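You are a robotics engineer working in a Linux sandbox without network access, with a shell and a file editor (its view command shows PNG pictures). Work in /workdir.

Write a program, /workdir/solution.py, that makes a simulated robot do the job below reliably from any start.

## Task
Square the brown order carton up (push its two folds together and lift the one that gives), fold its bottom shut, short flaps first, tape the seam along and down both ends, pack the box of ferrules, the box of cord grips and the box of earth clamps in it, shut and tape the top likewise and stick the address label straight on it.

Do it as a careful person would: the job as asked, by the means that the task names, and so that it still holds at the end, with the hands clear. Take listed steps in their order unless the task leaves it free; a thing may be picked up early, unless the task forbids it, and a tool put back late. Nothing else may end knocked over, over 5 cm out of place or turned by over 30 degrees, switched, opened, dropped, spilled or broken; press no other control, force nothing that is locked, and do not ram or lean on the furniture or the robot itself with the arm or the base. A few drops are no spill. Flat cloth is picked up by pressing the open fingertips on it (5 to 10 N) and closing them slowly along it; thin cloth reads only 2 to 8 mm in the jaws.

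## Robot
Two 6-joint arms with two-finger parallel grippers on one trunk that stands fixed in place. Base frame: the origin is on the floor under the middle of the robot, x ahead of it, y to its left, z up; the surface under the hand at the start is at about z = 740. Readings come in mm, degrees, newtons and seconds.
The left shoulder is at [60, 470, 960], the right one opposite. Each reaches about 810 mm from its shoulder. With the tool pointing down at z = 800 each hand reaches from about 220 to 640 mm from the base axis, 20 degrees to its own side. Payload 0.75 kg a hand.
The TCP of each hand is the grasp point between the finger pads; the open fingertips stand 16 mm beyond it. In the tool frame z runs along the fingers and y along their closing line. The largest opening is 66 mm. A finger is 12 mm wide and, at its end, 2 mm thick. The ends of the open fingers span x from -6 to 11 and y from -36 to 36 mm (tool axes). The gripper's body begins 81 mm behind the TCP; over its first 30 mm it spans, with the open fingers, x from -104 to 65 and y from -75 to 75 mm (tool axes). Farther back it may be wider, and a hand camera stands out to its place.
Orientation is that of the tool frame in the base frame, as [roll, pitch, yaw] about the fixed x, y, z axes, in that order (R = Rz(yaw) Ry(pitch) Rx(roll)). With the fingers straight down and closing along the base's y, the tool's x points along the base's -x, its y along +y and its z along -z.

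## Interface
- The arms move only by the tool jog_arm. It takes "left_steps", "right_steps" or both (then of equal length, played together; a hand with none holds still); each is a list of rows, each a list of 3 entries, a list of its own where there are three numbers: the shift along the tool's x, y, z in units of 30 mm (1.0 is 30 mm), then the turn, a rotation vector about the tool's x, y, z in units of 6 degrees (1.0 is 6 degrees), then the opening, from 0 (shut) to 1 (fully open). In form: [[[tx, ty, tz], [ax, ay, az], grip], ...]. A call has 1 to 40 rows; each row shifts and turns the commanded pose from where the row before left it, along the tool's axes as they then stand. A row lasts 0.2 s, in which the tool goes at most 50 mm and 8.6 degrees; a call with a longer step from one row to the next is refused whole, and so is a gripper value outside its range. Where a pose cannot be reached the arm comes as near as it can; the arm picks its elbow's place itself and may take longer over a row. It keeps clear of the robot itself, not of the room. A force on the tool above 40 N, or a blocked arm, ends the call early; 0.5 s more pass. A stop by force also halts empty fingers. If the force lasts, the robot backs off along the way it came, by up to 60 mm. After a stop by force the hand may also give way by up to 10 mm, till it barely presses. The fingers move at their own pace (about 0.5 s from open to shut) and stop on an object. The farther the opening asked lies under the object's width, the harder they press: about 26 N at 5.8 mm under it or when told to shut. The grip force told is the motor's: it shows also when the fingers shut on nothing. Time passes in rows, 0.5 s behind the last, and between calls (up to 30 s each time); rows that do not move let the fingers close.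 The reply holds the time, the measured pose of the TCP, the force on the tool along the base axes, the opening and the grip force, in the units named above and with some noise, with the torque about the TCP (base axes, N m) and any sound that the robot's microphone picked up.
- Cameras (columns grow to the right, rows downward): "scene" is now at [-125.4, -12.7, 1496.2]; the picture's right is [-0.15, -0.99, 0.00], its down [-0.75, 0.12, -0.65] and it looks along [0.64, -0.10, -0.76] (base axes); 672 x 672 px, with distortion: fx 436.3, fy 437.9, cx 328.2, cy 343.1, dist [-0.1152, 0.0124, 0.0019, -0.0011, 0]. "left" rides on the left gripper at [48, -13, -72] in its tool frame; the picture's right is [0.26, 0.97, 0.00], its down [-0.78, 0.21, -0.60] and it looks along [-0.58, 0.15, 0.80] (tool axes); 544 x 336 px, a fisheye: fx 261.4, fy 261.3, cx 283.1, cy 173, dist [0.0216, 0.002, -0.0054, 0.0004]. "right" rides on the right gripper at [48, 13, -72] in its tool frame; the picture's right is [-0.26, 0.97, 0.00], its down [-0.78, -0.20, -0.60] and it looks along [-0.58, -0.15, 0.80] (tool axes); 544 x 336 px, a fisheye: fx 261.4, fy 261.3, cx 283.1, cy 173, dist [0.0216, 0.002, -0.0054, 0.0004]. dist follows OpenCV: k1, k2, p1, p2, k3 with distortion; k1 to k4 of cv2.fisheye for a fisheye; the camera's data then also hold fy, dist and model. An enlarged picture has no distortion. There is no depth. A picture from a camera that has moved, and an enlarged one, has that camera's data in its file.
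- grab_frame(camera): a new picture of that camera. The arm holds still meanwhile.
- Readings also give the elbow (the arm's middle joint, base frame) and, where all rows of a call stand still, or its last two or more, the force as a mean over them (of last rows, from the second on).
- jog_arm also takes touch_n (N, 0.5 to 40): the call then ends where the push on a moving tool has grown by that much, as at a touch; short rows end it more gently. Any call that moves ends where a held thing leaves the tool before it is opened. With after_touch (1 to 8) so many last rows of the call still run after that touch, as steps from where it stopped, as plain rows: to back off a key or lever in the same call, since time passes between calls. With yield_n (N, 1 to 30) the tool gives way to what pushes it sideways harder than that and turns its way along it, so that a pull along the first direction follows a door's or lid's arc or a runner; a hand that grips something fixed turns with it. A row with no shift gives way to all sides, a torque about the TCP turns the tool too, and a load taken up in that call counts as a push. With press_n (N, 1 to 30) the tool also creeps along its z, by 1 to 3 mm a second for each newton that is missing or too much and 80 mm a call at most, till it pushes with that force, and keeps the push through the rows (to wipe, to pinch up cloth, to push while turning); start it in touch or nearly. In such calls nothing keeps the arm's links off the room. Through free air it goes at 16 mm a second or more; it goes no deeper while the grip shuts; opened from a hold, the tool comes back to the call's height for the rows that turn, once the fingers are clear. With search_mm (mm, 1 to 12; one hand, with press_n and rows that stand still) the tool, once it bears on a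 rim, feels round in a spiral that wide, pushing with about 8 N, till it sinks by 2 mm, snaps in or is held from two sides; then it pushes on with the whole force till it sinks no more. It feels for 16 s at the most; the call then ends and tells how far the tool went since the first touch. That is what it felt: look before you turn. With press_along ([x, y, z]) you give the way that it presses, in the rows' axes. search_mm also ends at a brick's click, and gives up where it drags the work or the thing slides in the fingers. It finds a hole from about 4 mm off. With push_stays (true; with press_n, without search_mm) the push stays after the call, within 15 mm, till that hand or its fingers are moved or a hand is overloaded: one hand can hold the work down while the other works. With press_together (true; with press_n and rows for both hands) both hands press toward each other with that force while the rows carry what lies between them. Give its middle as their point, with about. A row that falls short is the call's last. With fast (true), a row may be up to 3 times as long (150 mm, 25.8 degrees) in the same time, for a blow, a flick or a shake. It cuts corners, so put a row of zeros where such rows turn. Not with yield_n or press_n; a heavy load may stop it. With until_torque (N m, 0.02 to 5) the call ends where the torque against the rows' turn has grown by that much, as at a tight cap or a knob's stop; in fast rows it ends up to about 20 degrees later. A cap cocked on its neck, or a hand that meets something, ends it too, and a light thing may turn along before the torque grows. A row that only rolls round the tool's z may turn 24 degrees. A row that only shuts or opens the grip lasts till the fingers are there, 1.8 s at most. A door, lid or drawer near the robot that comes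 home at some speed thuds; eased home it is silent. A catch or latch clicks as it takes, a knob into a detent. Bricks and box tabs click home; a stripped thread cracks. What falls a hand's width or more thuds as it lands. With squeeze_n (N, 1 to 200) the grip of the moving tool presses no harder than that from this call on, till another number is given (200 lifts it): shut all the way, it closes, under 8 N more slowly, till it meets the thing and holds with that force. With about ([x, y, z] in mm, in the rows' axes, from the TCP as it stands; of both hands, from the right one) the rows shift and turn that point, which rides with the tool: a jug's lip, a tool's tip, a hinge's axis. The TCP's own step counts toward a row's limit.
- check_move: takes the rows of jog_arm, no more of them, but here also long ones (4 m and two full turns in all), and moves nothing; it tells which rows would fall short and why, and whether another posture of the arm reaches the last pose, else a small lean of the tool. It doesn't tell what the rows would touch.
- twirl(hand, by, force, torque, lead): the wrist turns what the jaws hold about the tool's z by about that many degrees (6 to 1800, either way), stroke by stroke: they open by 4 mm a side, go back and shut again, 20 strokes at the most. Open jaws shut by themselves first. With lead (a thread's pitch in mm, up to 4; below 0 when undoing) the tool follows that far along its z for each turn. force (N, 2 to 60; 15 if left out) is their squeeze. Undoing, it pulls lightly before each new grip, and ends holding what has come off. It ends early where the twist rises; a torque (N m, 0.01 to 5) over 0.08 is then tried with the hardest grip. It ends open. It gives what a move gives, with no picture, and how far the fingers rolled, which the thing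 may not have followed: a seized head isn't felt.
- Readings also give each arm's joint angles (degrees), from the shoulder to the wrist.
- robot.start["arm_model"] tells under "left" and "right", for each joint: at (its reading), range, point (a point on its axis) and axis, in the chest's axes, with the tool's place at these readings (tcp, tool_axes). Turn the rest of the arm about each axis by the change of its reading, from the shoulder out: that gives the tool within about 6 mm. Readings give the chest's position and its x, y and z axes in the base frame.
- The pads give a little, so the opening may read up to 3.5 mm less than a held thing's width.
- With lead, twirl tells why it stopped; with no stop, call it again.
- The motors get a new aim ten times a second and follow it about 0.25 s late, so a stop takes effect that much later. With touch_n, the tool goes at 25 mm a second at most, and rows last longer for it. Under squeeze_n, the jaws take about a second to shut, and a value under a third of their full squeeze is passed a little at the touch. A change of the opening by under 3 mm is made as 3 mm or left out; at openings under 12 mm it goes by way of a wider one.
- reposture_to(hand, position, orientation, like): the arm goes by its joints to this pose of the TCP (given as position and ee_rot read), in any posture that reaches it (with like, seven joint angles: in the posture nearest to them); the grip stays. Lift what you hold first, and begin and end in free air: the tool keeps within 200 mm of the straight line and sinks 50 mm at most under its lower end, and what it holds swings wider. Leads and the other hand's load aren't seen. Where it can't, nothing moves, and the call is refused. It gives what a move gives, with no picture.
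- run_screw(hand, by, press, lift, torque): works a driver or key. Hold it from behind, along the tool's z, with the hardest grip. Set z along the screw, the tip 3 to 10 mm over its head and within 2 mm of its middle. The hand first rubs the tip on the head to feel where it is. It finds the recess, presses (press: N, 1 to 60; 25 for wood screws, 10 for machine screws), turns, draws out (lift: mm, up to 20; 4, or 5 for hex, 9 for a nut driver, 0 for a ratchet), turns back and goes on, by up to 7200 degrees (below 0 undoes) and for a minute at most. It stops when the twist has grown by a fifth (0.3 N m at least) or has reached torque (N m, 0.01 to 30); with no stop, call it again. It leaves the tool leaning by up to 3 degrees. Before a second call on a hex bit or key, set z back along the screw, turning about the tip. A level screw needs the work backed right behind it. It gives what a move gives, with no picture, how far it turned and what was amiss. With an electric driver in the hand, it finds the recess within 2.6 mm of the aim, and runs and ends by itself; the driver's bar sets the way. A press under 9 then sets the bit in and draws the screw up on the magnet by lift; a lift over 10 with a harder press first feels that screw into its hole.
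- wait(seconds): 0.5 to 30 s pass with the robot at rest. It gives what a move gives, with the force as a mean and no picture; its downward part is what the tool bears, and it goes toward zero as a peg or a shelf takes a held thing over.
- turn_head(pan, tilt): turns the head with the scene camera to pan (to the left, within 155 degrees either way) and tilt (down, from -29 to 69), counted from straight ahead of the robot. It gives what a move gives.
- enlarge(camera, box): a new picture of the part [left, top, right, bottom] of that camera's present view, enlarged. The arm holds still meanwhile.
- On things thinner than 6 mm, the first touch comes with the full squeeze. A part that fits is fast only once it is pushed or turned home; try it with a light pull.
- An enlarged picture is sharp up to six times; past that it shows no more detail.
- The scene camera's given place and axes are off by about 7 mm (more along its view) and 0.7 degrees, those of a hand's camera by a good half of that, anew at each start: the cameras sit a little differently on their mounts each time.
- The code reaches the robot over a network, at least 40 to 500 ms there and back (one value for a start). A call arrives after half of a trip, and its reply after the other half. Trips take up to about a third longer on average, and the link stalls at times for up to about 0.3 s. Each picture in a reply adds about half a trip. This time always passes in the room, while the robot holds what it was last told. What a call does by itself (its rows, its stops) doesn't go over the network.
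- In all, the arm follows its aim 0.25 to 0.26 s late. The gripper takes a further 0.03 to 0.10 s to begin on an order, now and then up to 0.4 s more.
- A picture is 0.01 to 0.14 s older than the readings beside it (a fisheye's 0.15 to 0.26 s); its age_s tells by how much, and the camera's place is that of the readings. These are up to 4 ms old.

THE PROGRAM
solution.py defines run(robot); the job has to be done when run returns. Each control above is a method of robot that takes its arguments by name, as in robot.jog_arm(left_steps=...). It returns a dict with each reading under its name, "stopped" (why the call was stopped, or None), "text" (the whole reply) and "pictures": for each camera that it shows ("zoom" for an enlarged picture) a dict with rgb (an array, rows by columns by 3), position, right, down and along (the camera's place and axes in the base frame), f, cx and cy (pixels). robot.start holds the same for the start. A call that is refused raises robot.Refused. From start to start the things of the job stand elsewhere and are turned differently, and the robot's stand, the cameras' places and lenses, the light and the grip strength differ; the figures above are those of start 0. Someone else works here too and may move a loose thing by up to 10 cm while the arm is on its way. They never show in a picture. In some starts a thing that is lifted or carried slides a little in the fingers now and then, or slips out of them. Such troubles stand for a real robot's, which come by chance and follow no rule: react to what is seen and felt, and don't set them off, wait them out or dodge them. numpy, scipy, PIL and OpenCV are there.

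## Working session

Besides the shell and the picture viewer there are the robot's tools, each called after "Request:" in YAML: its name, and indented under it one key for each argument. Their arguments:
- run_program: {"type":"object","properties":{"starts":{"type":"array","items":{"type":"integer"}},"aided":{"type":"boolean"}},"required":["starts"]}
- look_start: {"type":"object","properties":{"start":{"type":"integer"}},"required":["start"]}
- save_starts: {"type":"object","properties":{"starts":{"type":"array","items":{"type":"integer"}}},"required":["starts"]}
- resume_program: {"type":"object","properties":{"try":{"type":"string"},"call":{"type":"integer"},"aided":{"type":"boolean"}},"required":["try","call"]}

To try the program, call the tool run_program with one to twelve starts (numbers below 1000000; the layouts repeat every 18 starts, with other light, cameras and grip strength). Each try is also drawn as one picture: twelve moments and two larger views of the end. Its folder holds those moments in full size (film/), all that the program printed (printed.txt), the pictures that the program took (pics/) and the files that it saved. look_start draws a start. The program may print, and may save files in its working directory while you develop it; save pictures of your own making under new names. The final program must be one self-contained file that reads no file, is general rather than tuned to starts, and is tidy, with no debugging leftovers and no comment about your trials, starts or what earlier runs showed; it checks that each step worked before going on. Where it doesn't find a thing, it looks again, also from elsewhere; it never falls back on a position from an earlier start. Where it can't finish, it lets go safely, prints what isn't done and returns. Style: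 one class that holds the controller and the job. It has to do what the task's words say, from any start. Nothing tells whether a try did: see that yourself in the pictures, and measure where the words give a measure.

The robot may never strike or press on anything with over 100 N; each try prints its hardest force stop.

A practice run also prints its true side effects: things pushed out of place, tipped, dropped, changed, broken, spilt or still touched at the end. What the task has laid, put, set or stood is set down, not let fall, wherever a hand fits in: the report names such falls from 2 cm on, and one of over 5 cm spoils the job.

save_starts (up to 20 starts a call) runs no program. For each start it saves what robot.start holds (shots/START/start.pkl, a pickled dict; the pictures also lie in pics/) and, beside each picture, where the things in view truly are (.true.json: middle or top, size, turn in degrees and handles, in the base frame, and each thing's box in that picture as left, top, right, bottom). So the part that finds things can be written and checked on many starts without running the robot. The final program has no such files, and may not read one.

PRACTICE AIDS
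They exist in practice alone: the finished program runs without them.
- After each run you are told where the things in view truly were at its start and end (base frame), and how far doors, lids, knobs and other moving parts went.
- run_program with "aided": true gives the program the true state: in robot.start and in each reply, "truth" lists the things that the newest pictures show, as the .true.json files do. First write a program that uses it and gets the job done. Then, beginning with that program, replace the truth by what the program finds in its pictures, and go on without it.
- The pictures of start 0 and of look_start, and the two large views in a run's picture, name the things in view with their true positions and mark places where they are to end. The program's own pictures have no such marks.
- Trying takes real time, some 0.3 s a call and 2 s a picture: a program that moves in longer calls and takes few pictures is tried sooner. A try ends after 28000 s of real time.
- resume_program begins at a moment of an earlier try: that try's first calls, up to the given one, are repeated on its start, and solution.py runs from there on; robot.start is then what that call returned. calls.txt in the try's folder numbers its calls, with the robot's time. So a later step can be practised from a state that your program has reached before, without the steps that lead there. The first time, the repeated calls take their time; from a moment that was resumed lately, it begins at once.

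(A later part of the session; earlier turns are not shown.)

```bash
cd /workdir && wc -l src/*.py && cat build.sh && cat solution.py && cat harness.py
```

```text
  271 src/a_head.py
  279 src/b_motion.py
  145 src/c_calib.py
  104 src/d_vision.py
  162 src/e_survey.py
  129 src/f_square.py
  131 src/g_flaps.py
  168 src/h_tape.py
  104 src/i_turn.py
  146 src/j_pack.py
  100 src/k_label.py
   60 src/z_run.py
 1799 total
#!/bin/sh
cd /workdir; cat src/[a-z]_*.py > job.py
import sys; sys.path.insert(0,'/workdir')
from harness import *
def run(robot):
    d=Dev(robot)
    def tell(w):
        d.look(d.pose('right')[0],260); print(f"{w} t={d.now['clock']:.0f} w{d.width('right'):.1f} F{d.now['right_gripper_force']:.0f}",d.true_hold()[:42])
    def test():
        d.take_gun(); tell('taken')
        for i in range(12):
            d.show_gun(); tell('show')
            if d.width('right')<12: return
            for k in range(3): d.anchor('right')
            tell('anchored')
            if d.width('right')<12: return
            d.travel(right=(*d.gun_grasp(d.gun_home,70*Z),0)); tell('hover')
            if d.width('right')<12: return
    d.stage=0; d.go(stages=[('x',test)],tries=1)
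import sys, os, pickle, time, traceback, glob
import numpy as np, cv2
import job
from job import *
np.set_printoptions(precision=1, suppress=True, linewidth=220, legacy='1.25')
class Spy:
    def __init__(s,robot,d): s.r=robot; s.d=d; s.start=robot.start; s.Refused=robot.Refused
    def __getattr__(s,n):
        f=getattr(s.r,n)
        def g(**k):
            d=s.d; d.calls+=1
            try: r=f(**k)
            except s.r.Refused as e: print('   ! refused',n,str(e)[:160]); raise
            if r.get('pictures') and 'truth' in r:
                t=r['truth']; d.truth={x['name']:x for x in (t['things'] if isinstance(t,dict) else t)}
            extra=[l for l in r['text'].split('\n') if l.startswith(('stopped','heard','right hand out','left hand out')) or 'reach' in l]
            if extra and not all(l.startswith('heard') and set(re.findall(r'\w+',l))<={'heard','rip','snap'} for l in extra): print(f'   ! #{d.calls}',' | '.join(extra).split('; the commanded')[0].replace('the force on the tool changed by as much as was asked','touch')[:170]+(' '+extra[-1] if len(extra)>1 and extra[-1].startswith('heard') else ''))
            return r
        return g
class Dev(Packer):
    def __init__(s,robot):
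        s.calls=0; s.truth={}; s.stage=0
        super().__init__(Spy(robot,s))
        if s.now['clock']>0:
            k=s.key(); f=min(glob.glob('/workdir/ck/*.pkl'),key=lambda f:sum(w*abs(float(a)-float(b)) for w,a,b in zip((12,1,1,1),f[12:-4].split('_'),k.split('_'))))
            now=s.now; s.__dict__.update(pickle.load(open(f,'rb'))); s.now=now; print('resumed',f[12:],k,'stage',s.stage)
    def key(s): return '%.1f_%.0f_%.0f_%.0f'%(s.now['clock'],*s.now['left_position'][:2],s.now['right_position'][0])
    def keep(s,name=''):
        s.now=s.robot.wait(seconds=.5)
        d={k:v for k,v in s.__dict__.items() if k not in('robot','now','view','last')}
        if 'overview' in d: d['overview']=dict(d['overview'],rgb=np.zeros(d['overview']['rgb'].shape[:2],bool))
        pickle.dump(d,open(f'/workdir/ck/{s.key()}.pkl','wb')); print(f'== {name} done: call {s.calls} t={s.now["clock"]:.0f}',flush=True)
    def tell(s,h):
        p,R=s.pose(h); c,Rc=s.target(h)
        print(f"   #{s.calls} {h[0].upper()}",p,'err',p-c,turn_of(R@Rc.T),'w',s.width(h),s.now[h+'_gripper_force'],'q',s.joints(h).round().astype(int))
    verbose=()
    def play(s,paths,**o):
        r=super().play(paths,**o); st=[f for f in traceback.extract_stack() if f.filename.endswith(('job.py','solution.py'))]
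        w=[f for f in st if f.name in s.verbose]
        if w: print(f'   #{s.calls} {w[-1].name[:8]}:{w[-1].lineno}',' '.join(f"{h[0].upper()} {s.pose(h)[0]} m{s.miss(h)} w{s.width(h):.0f} F{np.round(s.now[h+'_contact_force']).astype(int)}" for h in paths))
        return r
    def true_carton(s):
        T={k.replace('brown order carton','').strip():v for k,v in s.truth.items() if k.startswith('brown order carton')}
        o=''; c=T.get(''); th=T['left wall']['now'] if 'left wall' in T else 180-T['back wall']['now'] if 'back wall' in T else None
        if c:
            f=vec(*c['centre']); lie=s.carton['lie']; t=th or s.carton['angle']
            if c['tilt']<45: y=c['yaw']+90; C=f+70*cosd(t)*heading(c['yaw'])
            elif lie=='side': y=np.nan; C=f-72*Y
            else:
                y=wrap(c['yaw'],180); C=f-72*np.cross(Z,heading(y))+70*cosd(t)*heading(c['yaw'])
            o=f"err {(s.carton['centre']-C)[:2]} {s.carton['yaw']-y:.1f} z{f[2]:.0f} tilt {c['tilt']}"
        return o+f' th {th} '+' '.join(f"{k[0]}{k.split()[1][0].upper()}{v['now']:.0f}" for k,v in sorted(T.items()) if 'flap' in k and abs(v['now'])>3)
    def fit_carton(s,view,guess,reach,swing,loose):
        k,q=super().fit_carton(view,guess,reach,swing,loose); old=getattr(s,'carton',None); s.carton=k
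        print(f"   #{s.calls} {k['lie']}",k['centre'][:2],f"yaw {k['yaw']:.1f} ang {k['angle']:.0f}",np.round(k['flaps']).astype(int),f'q{q:.2f} f{s.parts[1]:.2f} |',s.true_carton()); s.carton=old
        s.draw(view,outline(carton_faces(k),view['position'])[0]); return k,q
    def draw(s,view,pts,name=''):
        im=np.clip(view['rgb'][...,::-1],0,255).astype(np.uint8).copy()
        for u in project(view,pts): cv2.circle(im,tuple(int(x) for x in np.round(u)),1,(255,0,0),-1)
        cv2.imwrite(f'fit{s.calls:04d}{name}.jpg',im)
    def calibrate(s,views,flat):
        pickle.dump([dict(v,rgb=np.clip(v['rgb'],0,255).astype(np.uint8)) for v in views],open('views.pkl','wb'))
        r=super().calibrate(views,flat); print('   cal',r,s.scene_error,s.offset['left'],s.offset['right']); return r
    def survey(s):
        super().survey(); print('   gun',s.gun['centre'][:2],round(s.gun['yaw']),'tray',s.tray['centre'][:2],round(s.tray['yaw']),'label',s.label['centre'][:2],round(s.label['yaw']),'near/far',s.near,s.far,'cloth' in s.obstacles)
    def thing(s,k): return next((v for n,v in s.truth.items() if k in n),None)
    def true_hold(s):
        g=s.thing('tape gun')
        if not g: return ''
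        import dev
        tip,ax=s.pose('right'); c,G=dev.gunpose([g],ax@s.hold[1].T); z=G.T@ax
        return f"true tip {G.T@(tip-c)} lean {np.degrees(np.arctan2(z[0,2],-z[2,2])):.1f} roller err {c+G@ROLLER-tip-ax@s.lever['right']}"
    def see_hold(s):
        try: super().see_hold()
        finally:
            tip,ax=s.pose('right'); print(f'   #{s.calls} hold',s.hold[0],round(np.degrees(np.arcsin(s.hold[1][0,2])),1),'w',s.width('right'),s.parts,s.true_hold())
            pickle.dump((dict(s.last,rgb=np.clip(s.last['rgb'],0,255).astype(np.uint8)),tip,ax,s.true_hold()),open(f'hold{s.calls}.pkl','wb'))
            s.draw(s.last,tip+(np.vstack(GUN_PARTS)-s.hold[0])@s.hold[1]@ax.T)
    def look(s,*a): s.last=super().look(*a); return s.last
    spy=False
    def roll(s,*p,**k):
        try: r=super().roll(*p,**k); return r
        finally:
            if s.spy:
                s.look(s.lid()[0],230); t=s.thing('tape gun'); print('      ',s.true_carton()[:30],'w',s.width('right'),s.true_hold())
            if any(p[-1][1]) or s.spy: print(f'   #{s.calls} roll',np.r_[p[-1][0][[0,2]],p[-1][1][0],-p[-1][1][2]],'miss',s.miss('right')@carton_axes(s.carton)+p[-1][0][1]*Y,'w',s.width('right'),re.findall('heard: (.*)',s.now['text']))
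    def see_tape(s,reach):
        r=super().see_tape(reach); print('   tape',r); return r
    def find_box(s,view,name,*a,**k):
        b=super().find_box(view,name,*a,**k); t=s.thing('box of '+name)
        print(f"   #{s.calls} {name} q{b['quality']:.2f}",b['centre'][:2],t and ((b['centre']-t['centre'])[:2],round(wrap(b['yaw']-t['yaw'],180))))
        if b['quality']<.5: s.draw(view,outline(block_faces(b['centre'],b['yaw'],BOXES[name])[:1],view['position'],4)[0])
        return b
    def put_in(s,h,name):
        w=s.width(h); super().put_in(h,name); s.park(); s.look(level(s.carton['centre'],820),180); t=s.thing('box of '+name)
        print('   in',h,w,t and ((t['centre']-level(s.carton['centre'],740))@spin(Z*s.carton['yaw']),t['yaw'],t['tilt']))
    def see_over_lid(s,up):
        r=super().see_over_lid(up); t=s.thing('address label'); top,a,l=s.lid()
        print(f'   #{s.calls} label up {up}',r and ((r['centre']-top)@np.c_[a,l],round(wrap(r['yaw']-s.carton['yaw'],180),1)),'true',t and ((t['centre']-top)@np.c_[a,l,Z],round(wrap(t['yaw']+90-s.carton['yaw'],180),1),t['tilt'])); return r
    def attempt(s,f):
        try: f(); return True
        except (RuntimeError,s.robot.Refused) as e:
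            tb=[x for x in traceback.extract_tb(e.__traceback__) if x.filename.endswith('job.py')]
            print(f'FAILED #{s.calls}',e,[(x.name,x.lineno) for x in tb][-4:]); return False
    def go(s,*a,**k):
        out=sys.stdout; sys.stdout=open('log.txt','w',buffering=1); t=time.time()
        try: s.go2(*a,**k)
        except Exception: print('FAILED crash',traceback.format_exc()[-600:])
        finally: sys.stdout.close(); sys.stdout=out
        print('stage',s.stage,'real %.0f'%(time.time()-t)); print(''.join([l[:110].rstrip()+'\n' for l in open('log.txt') if l.startswith('FAILED')][-3:]))
    def go2(s,upto=99,tries=2,stages=None):
        if 'gun' in s.obstacles: del s.obstacles['gun']; s.mark_obstacles(); s.trim={h:np.zeros(6) for h in SIDE}
        for i,(name,f) in enumerate((stages or s.steps())[:upto+1]):
            if i<s.stage: continue
            for k in range(tries):
                if s.attempt(f): break
                [s.tell(h) for h in SIDE]; s.let_go()
            else: return False
            s.stage=i+1; s.keep(name)
        return True
```

```bash
cd /workdir && cat src/a_head.py src/b_motion.py
```

```text
"""Squares up, tapes, packs, shuts and labels an order carton with two soft arms.

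Lengths are in mm, angles in degrees, forces in N, all in the base frame.  A hand's pose is the
place of its fingertips and the axes of its tool.
"""
import functools
import itertools
import re

import cv2
import numpy as np
from scipy.optimize import least_squares
from scipy.spatial.distance import cdist
from scipy.spatial.transform import Rotation

X, Y, Z = np.eye(3)
SIDE = {'left': 1, 'right': -1}
TABLE = 740.0
TAPING_YAW = -10
TIP = np.array([2.0, 0.0, 16.0])
LIMITS = np.array([[-172, 172], [-100, 68], [6, 174], [-172, 172], [-102, 122], [-172, 172]], float)
STIFFNESS = np.array([75, 270, 110, 58, 70, 8.0])
SAG = np.array([0, -0.32, 0.36, 0, 0, 0])
FRICTION = np.array([0.08, 0.09, 0.37, 0.14, 0.18, 0.11])
DRAG = np.array([0, 0.58, 0, 0, 0, 0])
JOINT_STEP = np.array([4.5, 4.5, 5.5, 7, 7, 7])
PARK = np.array([0, -22, 110, 0, 92, 0.0])
SURVEY_POSTURES = ((67, 23, 100, -68, 33, -59), (75, 27, 91, -59, 78, -117), (52, 48, 54, -46, 109, -114),
                   (69, 53, 48, -53, 106, -76), (40, 36, 60, 10, 95, 103), (43, 45, 60, 60, 75, 27),
                   (10, 12, 114, 65, 57, 88), (-5, 20, 102, 58, 85, 70))
WOOD = np.array([205, 165, 105.0])
ROLLER = np.array([141.5, -50.5, 0])
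BOXES = {'ferrules': (100, 50, 42), 'cord grips': (85, 55, 45), 'earth clamps': (110, 48, 40)}


def vec(*parts):
    return np.array(parts, float)


def norm(v):
    return float(np.linalg.norm(v))


def unit(v):
    return v / norm(v)


def sind(angle):
    return np.sin(np.radians(angle))


def cosd(angle):
    return np.cos(np.radians(angle))


def heading(angle):
    return vec(cosd(angle), sind(angle), 0)


def bearing(v):
    return float(np.degrees(np.arctan2(v[1], v[0])))


def wrap(angle, period=360):
    return (angle + period / 2) % period - period / 2


def level(point, z):
    return vec(point[0], point[1], z)


def spin(vector):
    """The rotation matrix of a rotation vector."""
    return cv2.Rodrigues(np.radians(np.asarray(vector, float)))[0]


def turn_of(matrix):
    return np.degrees(Rotation.from_matrix(matrix).as_rotvec())


def frame(z, x):
    """Tool axes with the fingers along z and the hand camera on the side of x."""
    z = unit(z)
    x = unit(x - z * (x @ z))
    return np.column_stack([x, np.cross(z, x), z])


def lattice(*axes):
    return np.stack(np.meshgrid(*axes, indexing='ij'), -1).reshape(-1, len(axes)).astype(float)


GUN_PARTS = (np.array([vec(35, 7.5, z) + 55 * heading(angle) for angle in range(0, 360, 15) for z in (-24, 24)]),
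             lattice((-153, -93, -33), (-29, -3), (-20, 16)),
             np.array([middle + 15 * heading(angle) + z * Z for middle in (vec(32, -35, 0), ROLLER)
                       for angle in range(0, 360, 30) for z in (-24, 24)]))


def arm_chain(hand, q):
    """Fingertips, tool axes, and a point and the direction of each joint's axis."""
    sign = -SIDE[hand]
    shoulder = vec(60, 470 * SIDE[hand], 960)
    waist = spin(Z * sign * q[0])
    elbow = shoulder + waist @ spin(Y * q[1]) @ vec(60, 0, 300)
    forearm = waist @ spin(Y * (q[1] + q[2] - 90))
    wrist = elbow + 300 * forearm[:, 0]
    bent = forearm @ spin(X * sign * q[3]) @ spin(Y * q[4])
    axes = bent @ spin(X * sign * q[5]) @ np.column_stack([-Z, Y, X])
    points = np.array([shoulder, shoulder, elbow, wrist, wrist, wrist])
    directions = np.array([sign * Z, waist[:, 1], waist[:, 1], sign * forearm[:, 0], bent[:, 1], sign * bent[:, 0]])
    return wrist + axes @ (TIP + 199.7 * Z), axes, points, directions


def forward(hand, q):
    return arm_chain(hand, q)[:2]


def inverse(hand, tip, axes, flipped=None):
    """Joint angles for a pose, or None where it is out of reach.  The wrist is flipped if that turns it less."""
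    sign = -SIDE[hand]
    wrist = tip - axes @ (TIP + 199.7 * Z) - vec(60, 470 * SIDE[hand], 960)
    span, upper = norm(wrist), np.hypot(60, 300)
    if not 40 < span < upper + 298:
        return None
    rise = np.degrees(np.arcsin(wrist[2] / span) + np.arccos((upper ** 2 + span ** 2 - 300 ** 2) / (2 * upper * span)))
    pitch = 180 - rise - np.degrees(np.arccos((upper ** 2 + 300 ** 2 - span ** 2) / (600 * upper)))
    shoulder = 90 - rise - np.degrees(np.arctan2(60, 300))
    rest = (spin(Z * bearing(wrist)) @ spin(Y * pitch)).T @ axes @ np.column_stack([-Z, Y, X]).T
    roll, twist = np.degrees(np.arctan2([rest[1, 0], rest[0, 1]], [-rest[2, 0], rest[0, 2]]))
    bend = np.degrees(np.arccos(np.clip(rest[0, 0], -1, 1)))
    if abs(roll) > 115 if flipped is None else flipped:
        roll, bend, twist = wrap(roll + 180), -bend, wrap(twist + 180)
    q = vec(sign * bearing(wrist), shoulder, pitch - shoulder + 90, sign * roll, bend, sign * twist)
    return q if np.all((q > LIMITS[:, 0]) & (q < LIMITS[:, 1])) else None


def nearest(hand, tip, axes, near):
    """The joint angles for a pose that the arm gets to from near without swinging its wrist round, or None."""
    found = [q for q in (inverse(hand, tip, axes, flipped) for flipped in (False, True))
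             if q is not None and abs(q - near)[[3, 5]].max() < 100]
    return min(found, key=lambda q: norm(q - near), default=None)


def joint_line(start, end, pace=1.0):
    count = int(np.max(abs(end - start) / JOINT_STEP) / pace) + 1
    return list(np.linspace(start, end, count + 1)[1:])


@functools.lru_cache(None)
def hand_hull(hand, opening):
    """Points on the outside of a hand, from its fingertips in the tool's axes."""
    parts = [lattice((-18, 22), np.linspace(-75, 75, 7), (-72, -98)), lattice((-40, 12), (-28, 28), (-110, -130)),
             lattice((43, 59), -13 * SIDE[hand] + vec(-9, 9), (-72, -90))]
    parts += [lattice((x,), (-22, 0, 22), (z,)) for x, z in ((-102, -93), (-113, -116), (-72, -136), (-62, -113))]
    parts += [np.array([33 * heading(a) + z * Z for a in range(0, 360, 45)]) for z in (-140, -175, -215)]
    for back, side in itertools.product((0, 15, 33, 50, 66), (-1, 1)):
        across = side * (opening / 2 + vec(0.09 * back, 2 + 0.38 * back))
        parts.append(lattice((-3.5 - 0.28 * back, 7.5 + 0.34 * back), across, (16 - back,)))
    return np.vstack(parts) - TIP


def project(camera, points):
    local = (points - camera['position']) @ camera['axes']
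    x, y = local[..., 0] / local[..., 2], local[..., 1] / local[..., 2]
    if camera.get('model') == 'fisheye':
        angle = np.arctan2(np.hypot(local[..., 0], local[..., 1]), local[..., 2])
        gain = angle * np.polyval([*camera['dist'][::-1], 1], angle ** 2) / (np.hypot(x, y) + 1e-12)
        x, y = x * gain, y * gain
    elif camera.get('model') == 'radial':
        k1, k2, p1, p2, k3 = camera['dist']
        r2 = x * x + y * y
        gain = np.polyval([k3, k2, k1, 1], r2)
        x, y = x * gain + 2 * p1 * x * y + p2 * (r2 + 2 * x * x), y * gain + p1 * (r2 + 2 * y * y) + 2 * p2 * x * y
    return np.stack([camera['f'] * x + camera['cx'], camera.get('fy', camera['f']) * y + camera['cy']], -1)


def fisheye_rays(camera, pixels):
    """Directions through pixels of a hand camera, in that camera's axes."""
    lens = np.array([[camera['f'], 0, camera['cx']], [0, camera['fy'], camera['cy']], [0, 0, 1]])
    flat = cv2.fisheye.undistortPoints(pixels.reshape(-1, 1, 2).astype(float), lens, np.array(camera['dist'], float))
    return np.c_[flat.reshape(-1, 2), np.ones(len(pixels))]


def on_height(origin, rays, z):
    return origin + rays * ((z - origin[2]) / rays[:, 2])[:, None]


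def sample(image, pixels):
    """Interpolated values of an image at pixels; zero outside it."""
    flat = pixels.reshape(-1, 2).astype(np.float32)
    padded = np.vstack([flat, np.zeros((-len(flat) % 256, 2), np.float32)]).reshape(-1, 256, 2)
    values = cv2.remap(image, padded, None, cv2.INTER_LINEAR)
    return values.reshape(-1, *image.shape[2:])[:len(flat)].reshape(*pixels.shape[:-1], *image.shape[2:])


def climb(score, start, steps, rounds=3):
    """A local maximum of score, by steps along each parameter that are halved round by round."""
    best = np.array(start, float)
    top = score(best)
    for size in 0.5 ** np.arange(rounds):
        for _ in range(12):
            before = top
            for i, sign in itertools.product(np.flatnonzero(steps), (1, -1)):
                trial = best.copy()
                trial[i] += sign * size * steps[i]
                value = score(trial)
                if value > top:
                    best, top = trial, value
            if top == before:
                break
    return best, top


def carton_axes(carton):
    """Columns: along the long walls, across them, and toward the end whose flaps are worked on."""
    ahead = heading(carton['yaw'])
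    left = np.cross(Z, ahead)
    if carton['lie'] == 'side':
        return np.column_stack([Z, left, -ahead]) @ spin((90 - carton['angle']) * Z)
    return np.column_stack((-left, Z, -ahead) if carton['lie'] == 'tube' else (ahead, left, Z))


def carton_faces(carton):
    """The walls and flaps as (corner, side, side).  Flaps are counted near, left, far, right."""
    slant = 70 * heading(carton['angle'])
    corners = [-100 * X - slant, -100 * X + slant, 100 * X + slant, 100 * X - slant]
    other = 90 if carton['lie'] in ('side', 'upright') else 0
    faces = []
    for i, corner in enumerate(corners):
        side = corners[(i + 1) % 4] - corner
        out, hinge = unit(np.cross(Z, side)), 55 if i % 2 else 51.2
        faces.append((corner + 3.5 * out - hinge * Z, side, 2 * hinge * Z))
        for end, fold in ((Z, carton['flaps'][i]), (-Z, other)):
            face = cosd(fold) * out + sind(fold) * end
            faces.append((corner + hinge * end + 3.5 * face + 2 * unit(side), side - 4 * unit(side),
                          70.5 * (cosd(fold) * end - sind(fold) * out)))
    height = {'tube': 3.5 + slant[1], 'legs': 126, 'side': 103.5, 'upright': 57.5}[carton['lie']]
    faces = np.array(faces) @ carton_axes(carton).T
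    faces[:, 0] += level(carton['centre'], TABLE + height)
    return faces


def block_faces(top, yaw, size):
    length, width, height = (spin(Z * yaw) * size).T
    corner = top - (length + width) / 2
    return np.array([(corner, length, width), (corner, length, -height), (corner, width, -height),
                     (corner + width, length, -height), (corner + length, width, -height)])


def spots_on(faces):
    return (faces[:, :1] + lattice((0.15, 0.5, 0.85), (0.2, 0.8)) @ faces[:, 1:]).reshape(-1, 3)


def outline(faces, eye, spacing=9):
    """Points and directions on those edges of the faces that can be seen from eye."""
    corner, first, second = faces[:, 0], faces[:, 1], faces[:, 2]
    starts = np.vstack([corner, corner, corner + first, corner + second])
    spans = np.vstack([first, second, second, first])
    lengths = np.linalg.norm(spans, axis=1)
    counts = np.round(lengths / spacing + 0.013).astype(int)
    edge = np.repeat(np.arange(len(counts)), counts)
    part = (np.arange(len(edge)) - np.repeat(np.cumsum(counts) - counts, counts) + 0.5) / counts[edge]
    points = starts[edge] + part[:, None] * spans[edge]
    dual = np.linalg.inv(np.stack([first, second, np.cross(first, second)], -1))
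    origin = np.einsum('fij,fj->fi', dual, eye - corner)[:, None]
    rays = (points - eye) @ dual.transpose(0, 2, 1)
    depth = -origin[..., 2] / (rays[..., 2] + 1e-15)
    hits = origin[..., :2] + depth[..., None] * rays[..., :2]
    seen = ~((abs(hits - 0.5) < 0.515).all(-1) & (depth > 0) & (depth < 0.995)).any(0)
    return points[seen], (spans / np.maximum(lengths, 1e-9)[:, None])[edge][seen]


class Packer:
    """The controller of both arms, what it sees, and the job.  A step that fails raises RuntimeError."""

    def __init__(self, robot):
        self.robot = robot
        self.now = robot.start
        self.offset = {hand: np.zeros(6) for hand in SIDE}
        self.trim = {hand: np.zeros(6) for hand in SIDE}
        self.slack = {hand: np.zeros(6) for hand in SIDE}
        self.aim = {hand: self.joints(hand) for hand in SIDE}
        self.goal = {hand: (self.joints(hand), 66.0, np.zeros(3)) for hand in SIDE}
        self.adrift = set(SIDE)
        self.carried = {hand: np.zeros((0, 3)) for hand in SIDE}
        self.lever = {hand: np.zeros(3) for hand in SIDE}
        self.load = {hand: (np.zeros(3), 0) for hand in SIDE}
        self.holding = dict.fromkeys(SIDE)
        self.boxes, self.packed = {}, []
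        self.gun_home = None
        self.scene_error = np.zeros(6)
        self.tint = np.ones(3)
        self.card_hue = 33.2
        self.obstacles = {'platform': (vec(-325, 0, 833), 0, 500, 900), 'unknown': (vec(600, 0, 862), 0, 400, 900)}

    # ------------------------------------------------------------------ moving the arms

    def joints(self, hand):
        return np.delete(self.now[hand + '_joint angles'], 2) + self.offset[hand]

    def pose(self, hand):
        return forward(hand, self.joints(hand))

    def target(self, hand):
        return forward(hand, self.goal[hand][0])

    def width(self, hand):
        return self.now[hand + '_grip_width']

    def deflection(self, hand, q, force):
        """How far the soft joints give under the arm's weight, its load and a push at the end of its lever."""
        tip, axes, points, directions = arm_chain(hand, q)
        middle, weight = self.load[hand]
        torques = sum(np.cross(directions, tip + axes @ place - points) @ push
                      for place, push in ((self.lever[hand], force), (middle, weight * Z), (-130 * Z, 4.7 * Z)))
        torques[1] += np.cross(directions[1], points[2] - points[1]) @ Z * 9.5
        return SAG + np.degrees(torques / 1000 / STIFFNESS)

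    def miss(self, hand):
        """How far the end of the hand's lever is from where it should be."""
        (tip, axes), (to, onto) = self.pose(hand), self.target(hand)
        return tip - to + (axes - onto) @ self.lever[hand]

    def plan_rows(self, hand, path):
        """Rows along a path of (joints, opening, force), whether each is too long, and the state after it."""
        aim, slack = self.aim[hand], self.slack[hand]
        q, _, force = self.goal[hand]
        last = q + self.deflection(hand, q, force)
        rows = []
        for step in path:
            give = self.deflection(hand, step[0], step[2])
            loaded = step[0] + give
            slack = np.clip(slack + (loaded - last) / 0.08, -1, 1)
            before, (tip, axes) = aim, forward(hand, aim)
            aim, last = loaded - self.offset[hand] + self.trim[hand] + (FRICTION + DRAG * abs(give)) * slack, loaded
            aim[4] = np.copysign(max(abs(aim[4]), 2), aim[4])
            to, onto = forward(hand, aim)
            shift, turn = axes.T @ (to - onto @ TIP - tip) + TIP, turn_of(axes.T @ onto)
            most = 2 if aim[4] * before[4] < 0 else 12
            long = norm(shift) > 49 or norm(turn) > 8.5 or np.delete(abs(aim - before), 4).max() > most
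            rows.append(([(shift / 30).tolist(), (turn / 6).tolist(), float(np.clip(step[1] / 66, 0, 1))], long, step, aim, slack))
        return rows

    def play(self, paths):
        """Runs joint paths together.  False where a force or a limit ended them early."""
        count = max(map(len, paths.values()))
        paths = {hand: path + path[-1:] * (count - len(path)) for hand, path in paths.items()}
        while count:
            rows = {hand: self.plan_rows(hand, path[:40]) for hand, path in paths.items()}
            steps = {hand + '_steps': [row[0] for row in planned] for hand, planned in rows.items()}
            long = [i for planned in rows.values() for i, row in enumerate(planned) if row[1]]
            if long:
                self.split_row(paths, min(long))
                count += 1
                if count > 600:
                    raise RuntimeError('a move could not be cut into rows')
                continue
            self.now = self.robot.jog_arm(**steps)
            text = self.now['text']
            stopped = bool(self.now['stopped']) or 'out of reach' in text
            done = min(count, 40)
            if stopped:
                row = re.search(r'row (\d+)', text)
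                done = int(np.clip(int(row.group(1)), 1, done)) if row else done
            for hand, planned in rows.items():
                self.goal[hand], self.aim[hand], self.slack[hand] = planned[done - 1][2:]
            if stopped:
                self.adrift.update(paths)
                if 'held thing left' not in text:
                    self.aim.update({hand: self.joints(hand) - self.offset[hand] for hand in paths})
                    self.goal.update({hand: (self.joints(hand), self.goal[hand][1], np.zeros(3)) for hand in paths})
                    return False
            paths = {hand: path[done:] for hand, path in paths.items()}
            count -= done
        return True

    def split_row(self, paths, index):
        for hand, path in paths.items():
            before = path[index - 1] if index else (self.aim[hand] + self.offset[hand] - self.trim[hand],
                                                    self.goal[hand][1], np.zeros(3))
            path.insert(index, tuple((a + b) / 2 for a, b in zip(before, path[index])))

    def move(self, speed=12, turn=5, rest=1, left=None, right=None):
        """Straight moves through waypoints (fingertips, axes[, opening[, force]]); None keeps a part."""
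        ways = {hand: way if isinstance(way, list) else [way]
                for hand, way in (('left', left), ('right', right)) if way is not None}
        last = {hand: (*self.target(hand), *self.goal[hand][1:]) for hand in ways}
        paths = {hand: [] for hand in ways}
        for i in range(max(map(len, ways.values()))):
            ends = {}
            for hand, way in ways.items():
                given = (*way[min(i, len(way) - 1)], None, None)
                ends[hand] = [old if new is None else new for old, new in zip(last[hand][:3], given)]
                ends[hand].append(np.zeros(3) if given[3] is None else given[3])
            count = int(np.ceil(max(max(norm(end[0] - last[hand][0]) / speed, norm(end[3] - last[hand][3]) / 3,
                                        norm(turn_of(end[1] @ last[hand][1].T)) / turn, 1)
                                    for hand, end in ends.items())))
            for (hand, end), part in itertools.product(ends.items(), np.arange(1, count + 1) / count):
                tip, axes, opening, force = last[hand]
                axes = spin(part * turn_of(end[1] @ axes.T)) @ axes
                q = nearest(hand, tip + part * (end[0] - tip), axes, (paths[hand] or [self.goal[hand]])[-1][0])
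                if q is None:
                    raise RuntimeError(f'the {hand} hand cannot reach {np.round(end[0])}')
                paths[hand].append((q, opening + part * (end[2] - opening), force + part * (end[3] - force)))
            last = ends
        if not self.play({hand: path + path[-1:] * rest for hand, path in paths.items()}):
            raise RuntimeError('a hand was stopped')

    def feel(self, hand, pose, way):
        """Presses lightly on a face that should be at a pose, and returns how much farther along a way it is."""
        for depth in (3, 6, 9, 12):
            self.move(3, rest=2, **{hand: (pose[0] + depth * way, pose[1])})
            if self.miss(hand) @ way < -2.2:
                break
        return (self.pose(hand)[0] - pose[0]) @ way

    def grip(self, hand, opening, rows=3):
        q, _, force = self.goal[hand]
        return self.play({hand: [(q, opening, force)] * rows})

    def settle(self, *hands, within=1.8):
        """Makes up for what is left of sag and friction, with the hands in free air."""
        for _ in range(3):
            off = [hand for hand in hands if norm(self.pose(hand)[0] - self.target(hand)[0]) > within]
            if not off:
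                break
            for hand in off:
                error = self.goal[hand][0] - self.joints(hand)
                self.trim[hand] += 0.8 * error
                self.slack[hand] = np.where(abs(error) > 0.12, np.sign(error), self.slack[hand])
            self.play({hand: [self.goal[hand]] * 2 for hand in off})

    def anchor(self, hand):
        """Gives the arm an absolute command, so that later rows start from a known one."""
        read = self.joints(hand) - self.offset[hand]
        tip, axes = forward(hand, read)
        try:
            self.now = self.robot.reposture_to(
                hand=hand, position=(tip - axes @ TIP).tolist(), like=np.insert(read, 2, 0).tolist(),
                orientation=Rotation.from_matrix(axes).as_euler('xyz', degrees=True).tolist())
        except self.robot.Refused:
            return
        self.aim[hand] = read
        self.adrift.discard(hand)

    # ------------------------------------------------------------------ free ways

    def body(self, hand, q, opening):
        """Points on a hand, its load and the underside of its forearm."""
        tip, axes, joints, _ = arm_chain(hand, q)
        points = np.vstack([hand_hull(hand, round(opening)), self.carried[hand]]) @ axes.T + tip
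        return np.vstack([points, np.linspace(joints[2], joints[3], 6) - 35 * Z])

    def gap(self, points, ignore=()):
        """The least distance of some points from the things."""
        least = np.inf
        for name, (top, yaw, half_length, half_width) in self.obstacles.items():
            if name not in ignore:
                local = (points - top) @ spin(Z * yaw)
                gaps = np.c_[abs(local[:, :2]) - (half_length, half_width), local[:, 2]]
                least = min(least, (np.linalg.norm(np.maximum(gaps, 0), axis=1) + np.minimum(gaps.max(1), 0)).min())
        return least

    def clearance(self, hand, q, opening, ignore=()):
        """The least distance of an arm from the table, the things and the other arm."""
        points = self.body(hand, q, opening)
        other = 'left' if hand == 'right' else 'right'
        return min(points[:, 2].min() - TABLE, self.gap(points, ignore),
                   cdist(points, self.body(other, *self.goal[other][:2])).min() - 20)

    def route(self, hand, end, opening, pace):
        """The shortest clear way of the joints, straight or by way of raised postures."""
        start = self.goal[hand][0]
        need = min(15, *(self.clearance(hand, q, opening) - 3 for q in (start, end)))

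        def raised(q):
            tip, axes = forward(hand, q)
            found = [nearest(hand, tip + lift * Z + aside * SIDE[hand] * Y, axes, q)
                     for lift, aside in ((50, 0), (110, 0), (180, 0), (260, 0), (110, 80), (200, 120))]
            return [[]] + [[q] for q in found if q is not None]

        ways = [[start, *first, *middle, *second, end]
                for first, second, middle in itertools.product(raised(start), raised(end), ([], [PARK]))]
        for way in sorted(ways, key=lambda way: np.max(abs(np.diff(way, axis=0)) / JOINT_STEP, axis=1).sum()):
            path = [q for a, b in zip(way, way[1:]) for q in joint_line(a, b, pace)]
            if all(self.clearance(hand, q, opening) >= need for q in path):
                return path
        raise RuntimeError(f'no clear way for the {hand} hand')

    def travel(self, pace=1.0, **ends):
        """Takes hands through free air to (fingertips, axes, opening[, flipped wrist]) or (joints, opening)."""
        for _ in range(3):
            paths = {}
            for hand, end in ends.items():
                q, opening = end if len(end) == 2 else (inverse(hand, end[0], end[1], *end[3:]), end[2])
                if q is None:
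                    raise RuntimeError(f'the {hand} hand cannot reach {np.round(end[0])}')
                path = self.route(hand, q, max(opening, self.goal[hand][1]), pace)
                if hand in self.adrift or any(step[4] * self.goal[hand][0][4] < 0 for step in path):
                    self.anchor(hand)
                self.trim[hand] = np.zeros(6)
                paths[hand] = [(step, opening, np.zeros(3)) for step in path + path[-1:]]
            if self.play(paths):
                self.adrift.update(hand for hand in ends if norm(self.pose(hand)[0] - self.target(hand)[0]) > 7)
                return
            if 'out of reach' not in self.now['text']:
                break
        raise RuntimeError('a hand was stopped on its way')

    def approach(self, find, plan, seen=None):
        """Takes hands to the poses planned for a thing, and anew if it has been moved meanwhile.

        Hands that hide the thing make way for a clear look.
        """
        thing = seen or find()
        for _ in range(3):
            ends, before, hidden = plan(thing), thing, False
            self.travel(**ends)
            try:
                thing = find()
            except RuntimeError:
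                self.park(*ends)
                thing, hidden = find(), True
            if norm(thing['centre'] - before['centre']) < 10 and abs(wrap(thing['yaw'] - before['yaw'], 180)) < 7:
                if hidden:
                    self.travel(**ends)
                self.settle(*ends)
                return thing
        raise RuntimeError('a thing does not stay where it is seen')

    def abroad(self, *hands):
        return [hand for hand in hands or SIDE if norm(self.goal[hand][0] - PARK) > 1]

    def park(self, *hands):
        if self.abroad(*hands):
            self.travel(**{hand: (PARK, 0 if self.holding[hand] else 66) for hand in self.abroad(*hands)})

    def best_posture(self, hand, choices, ignore=(), margin=8):
        """The first choice whose poses (fingertips, axes, opening) are all in reach and clear, else the clearest."""
        best = None
        for choice, poses in choices:
            joints = [inverse(hand, *pose[:2]) for pose in poses]
            if any(q is None or q[4] * np.sign(joints[0][4]) < 10 or q[2] < 25 for q in joints):
                continue
            gap = min(self.clearance(hand, q, pose[2], ignore) for q, pose in zip(joints, poses))
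            if gap >= margin:
                return choice
            if gap > 0 and (best is None or gap > best[0]):
                best = (gap, choice)
```

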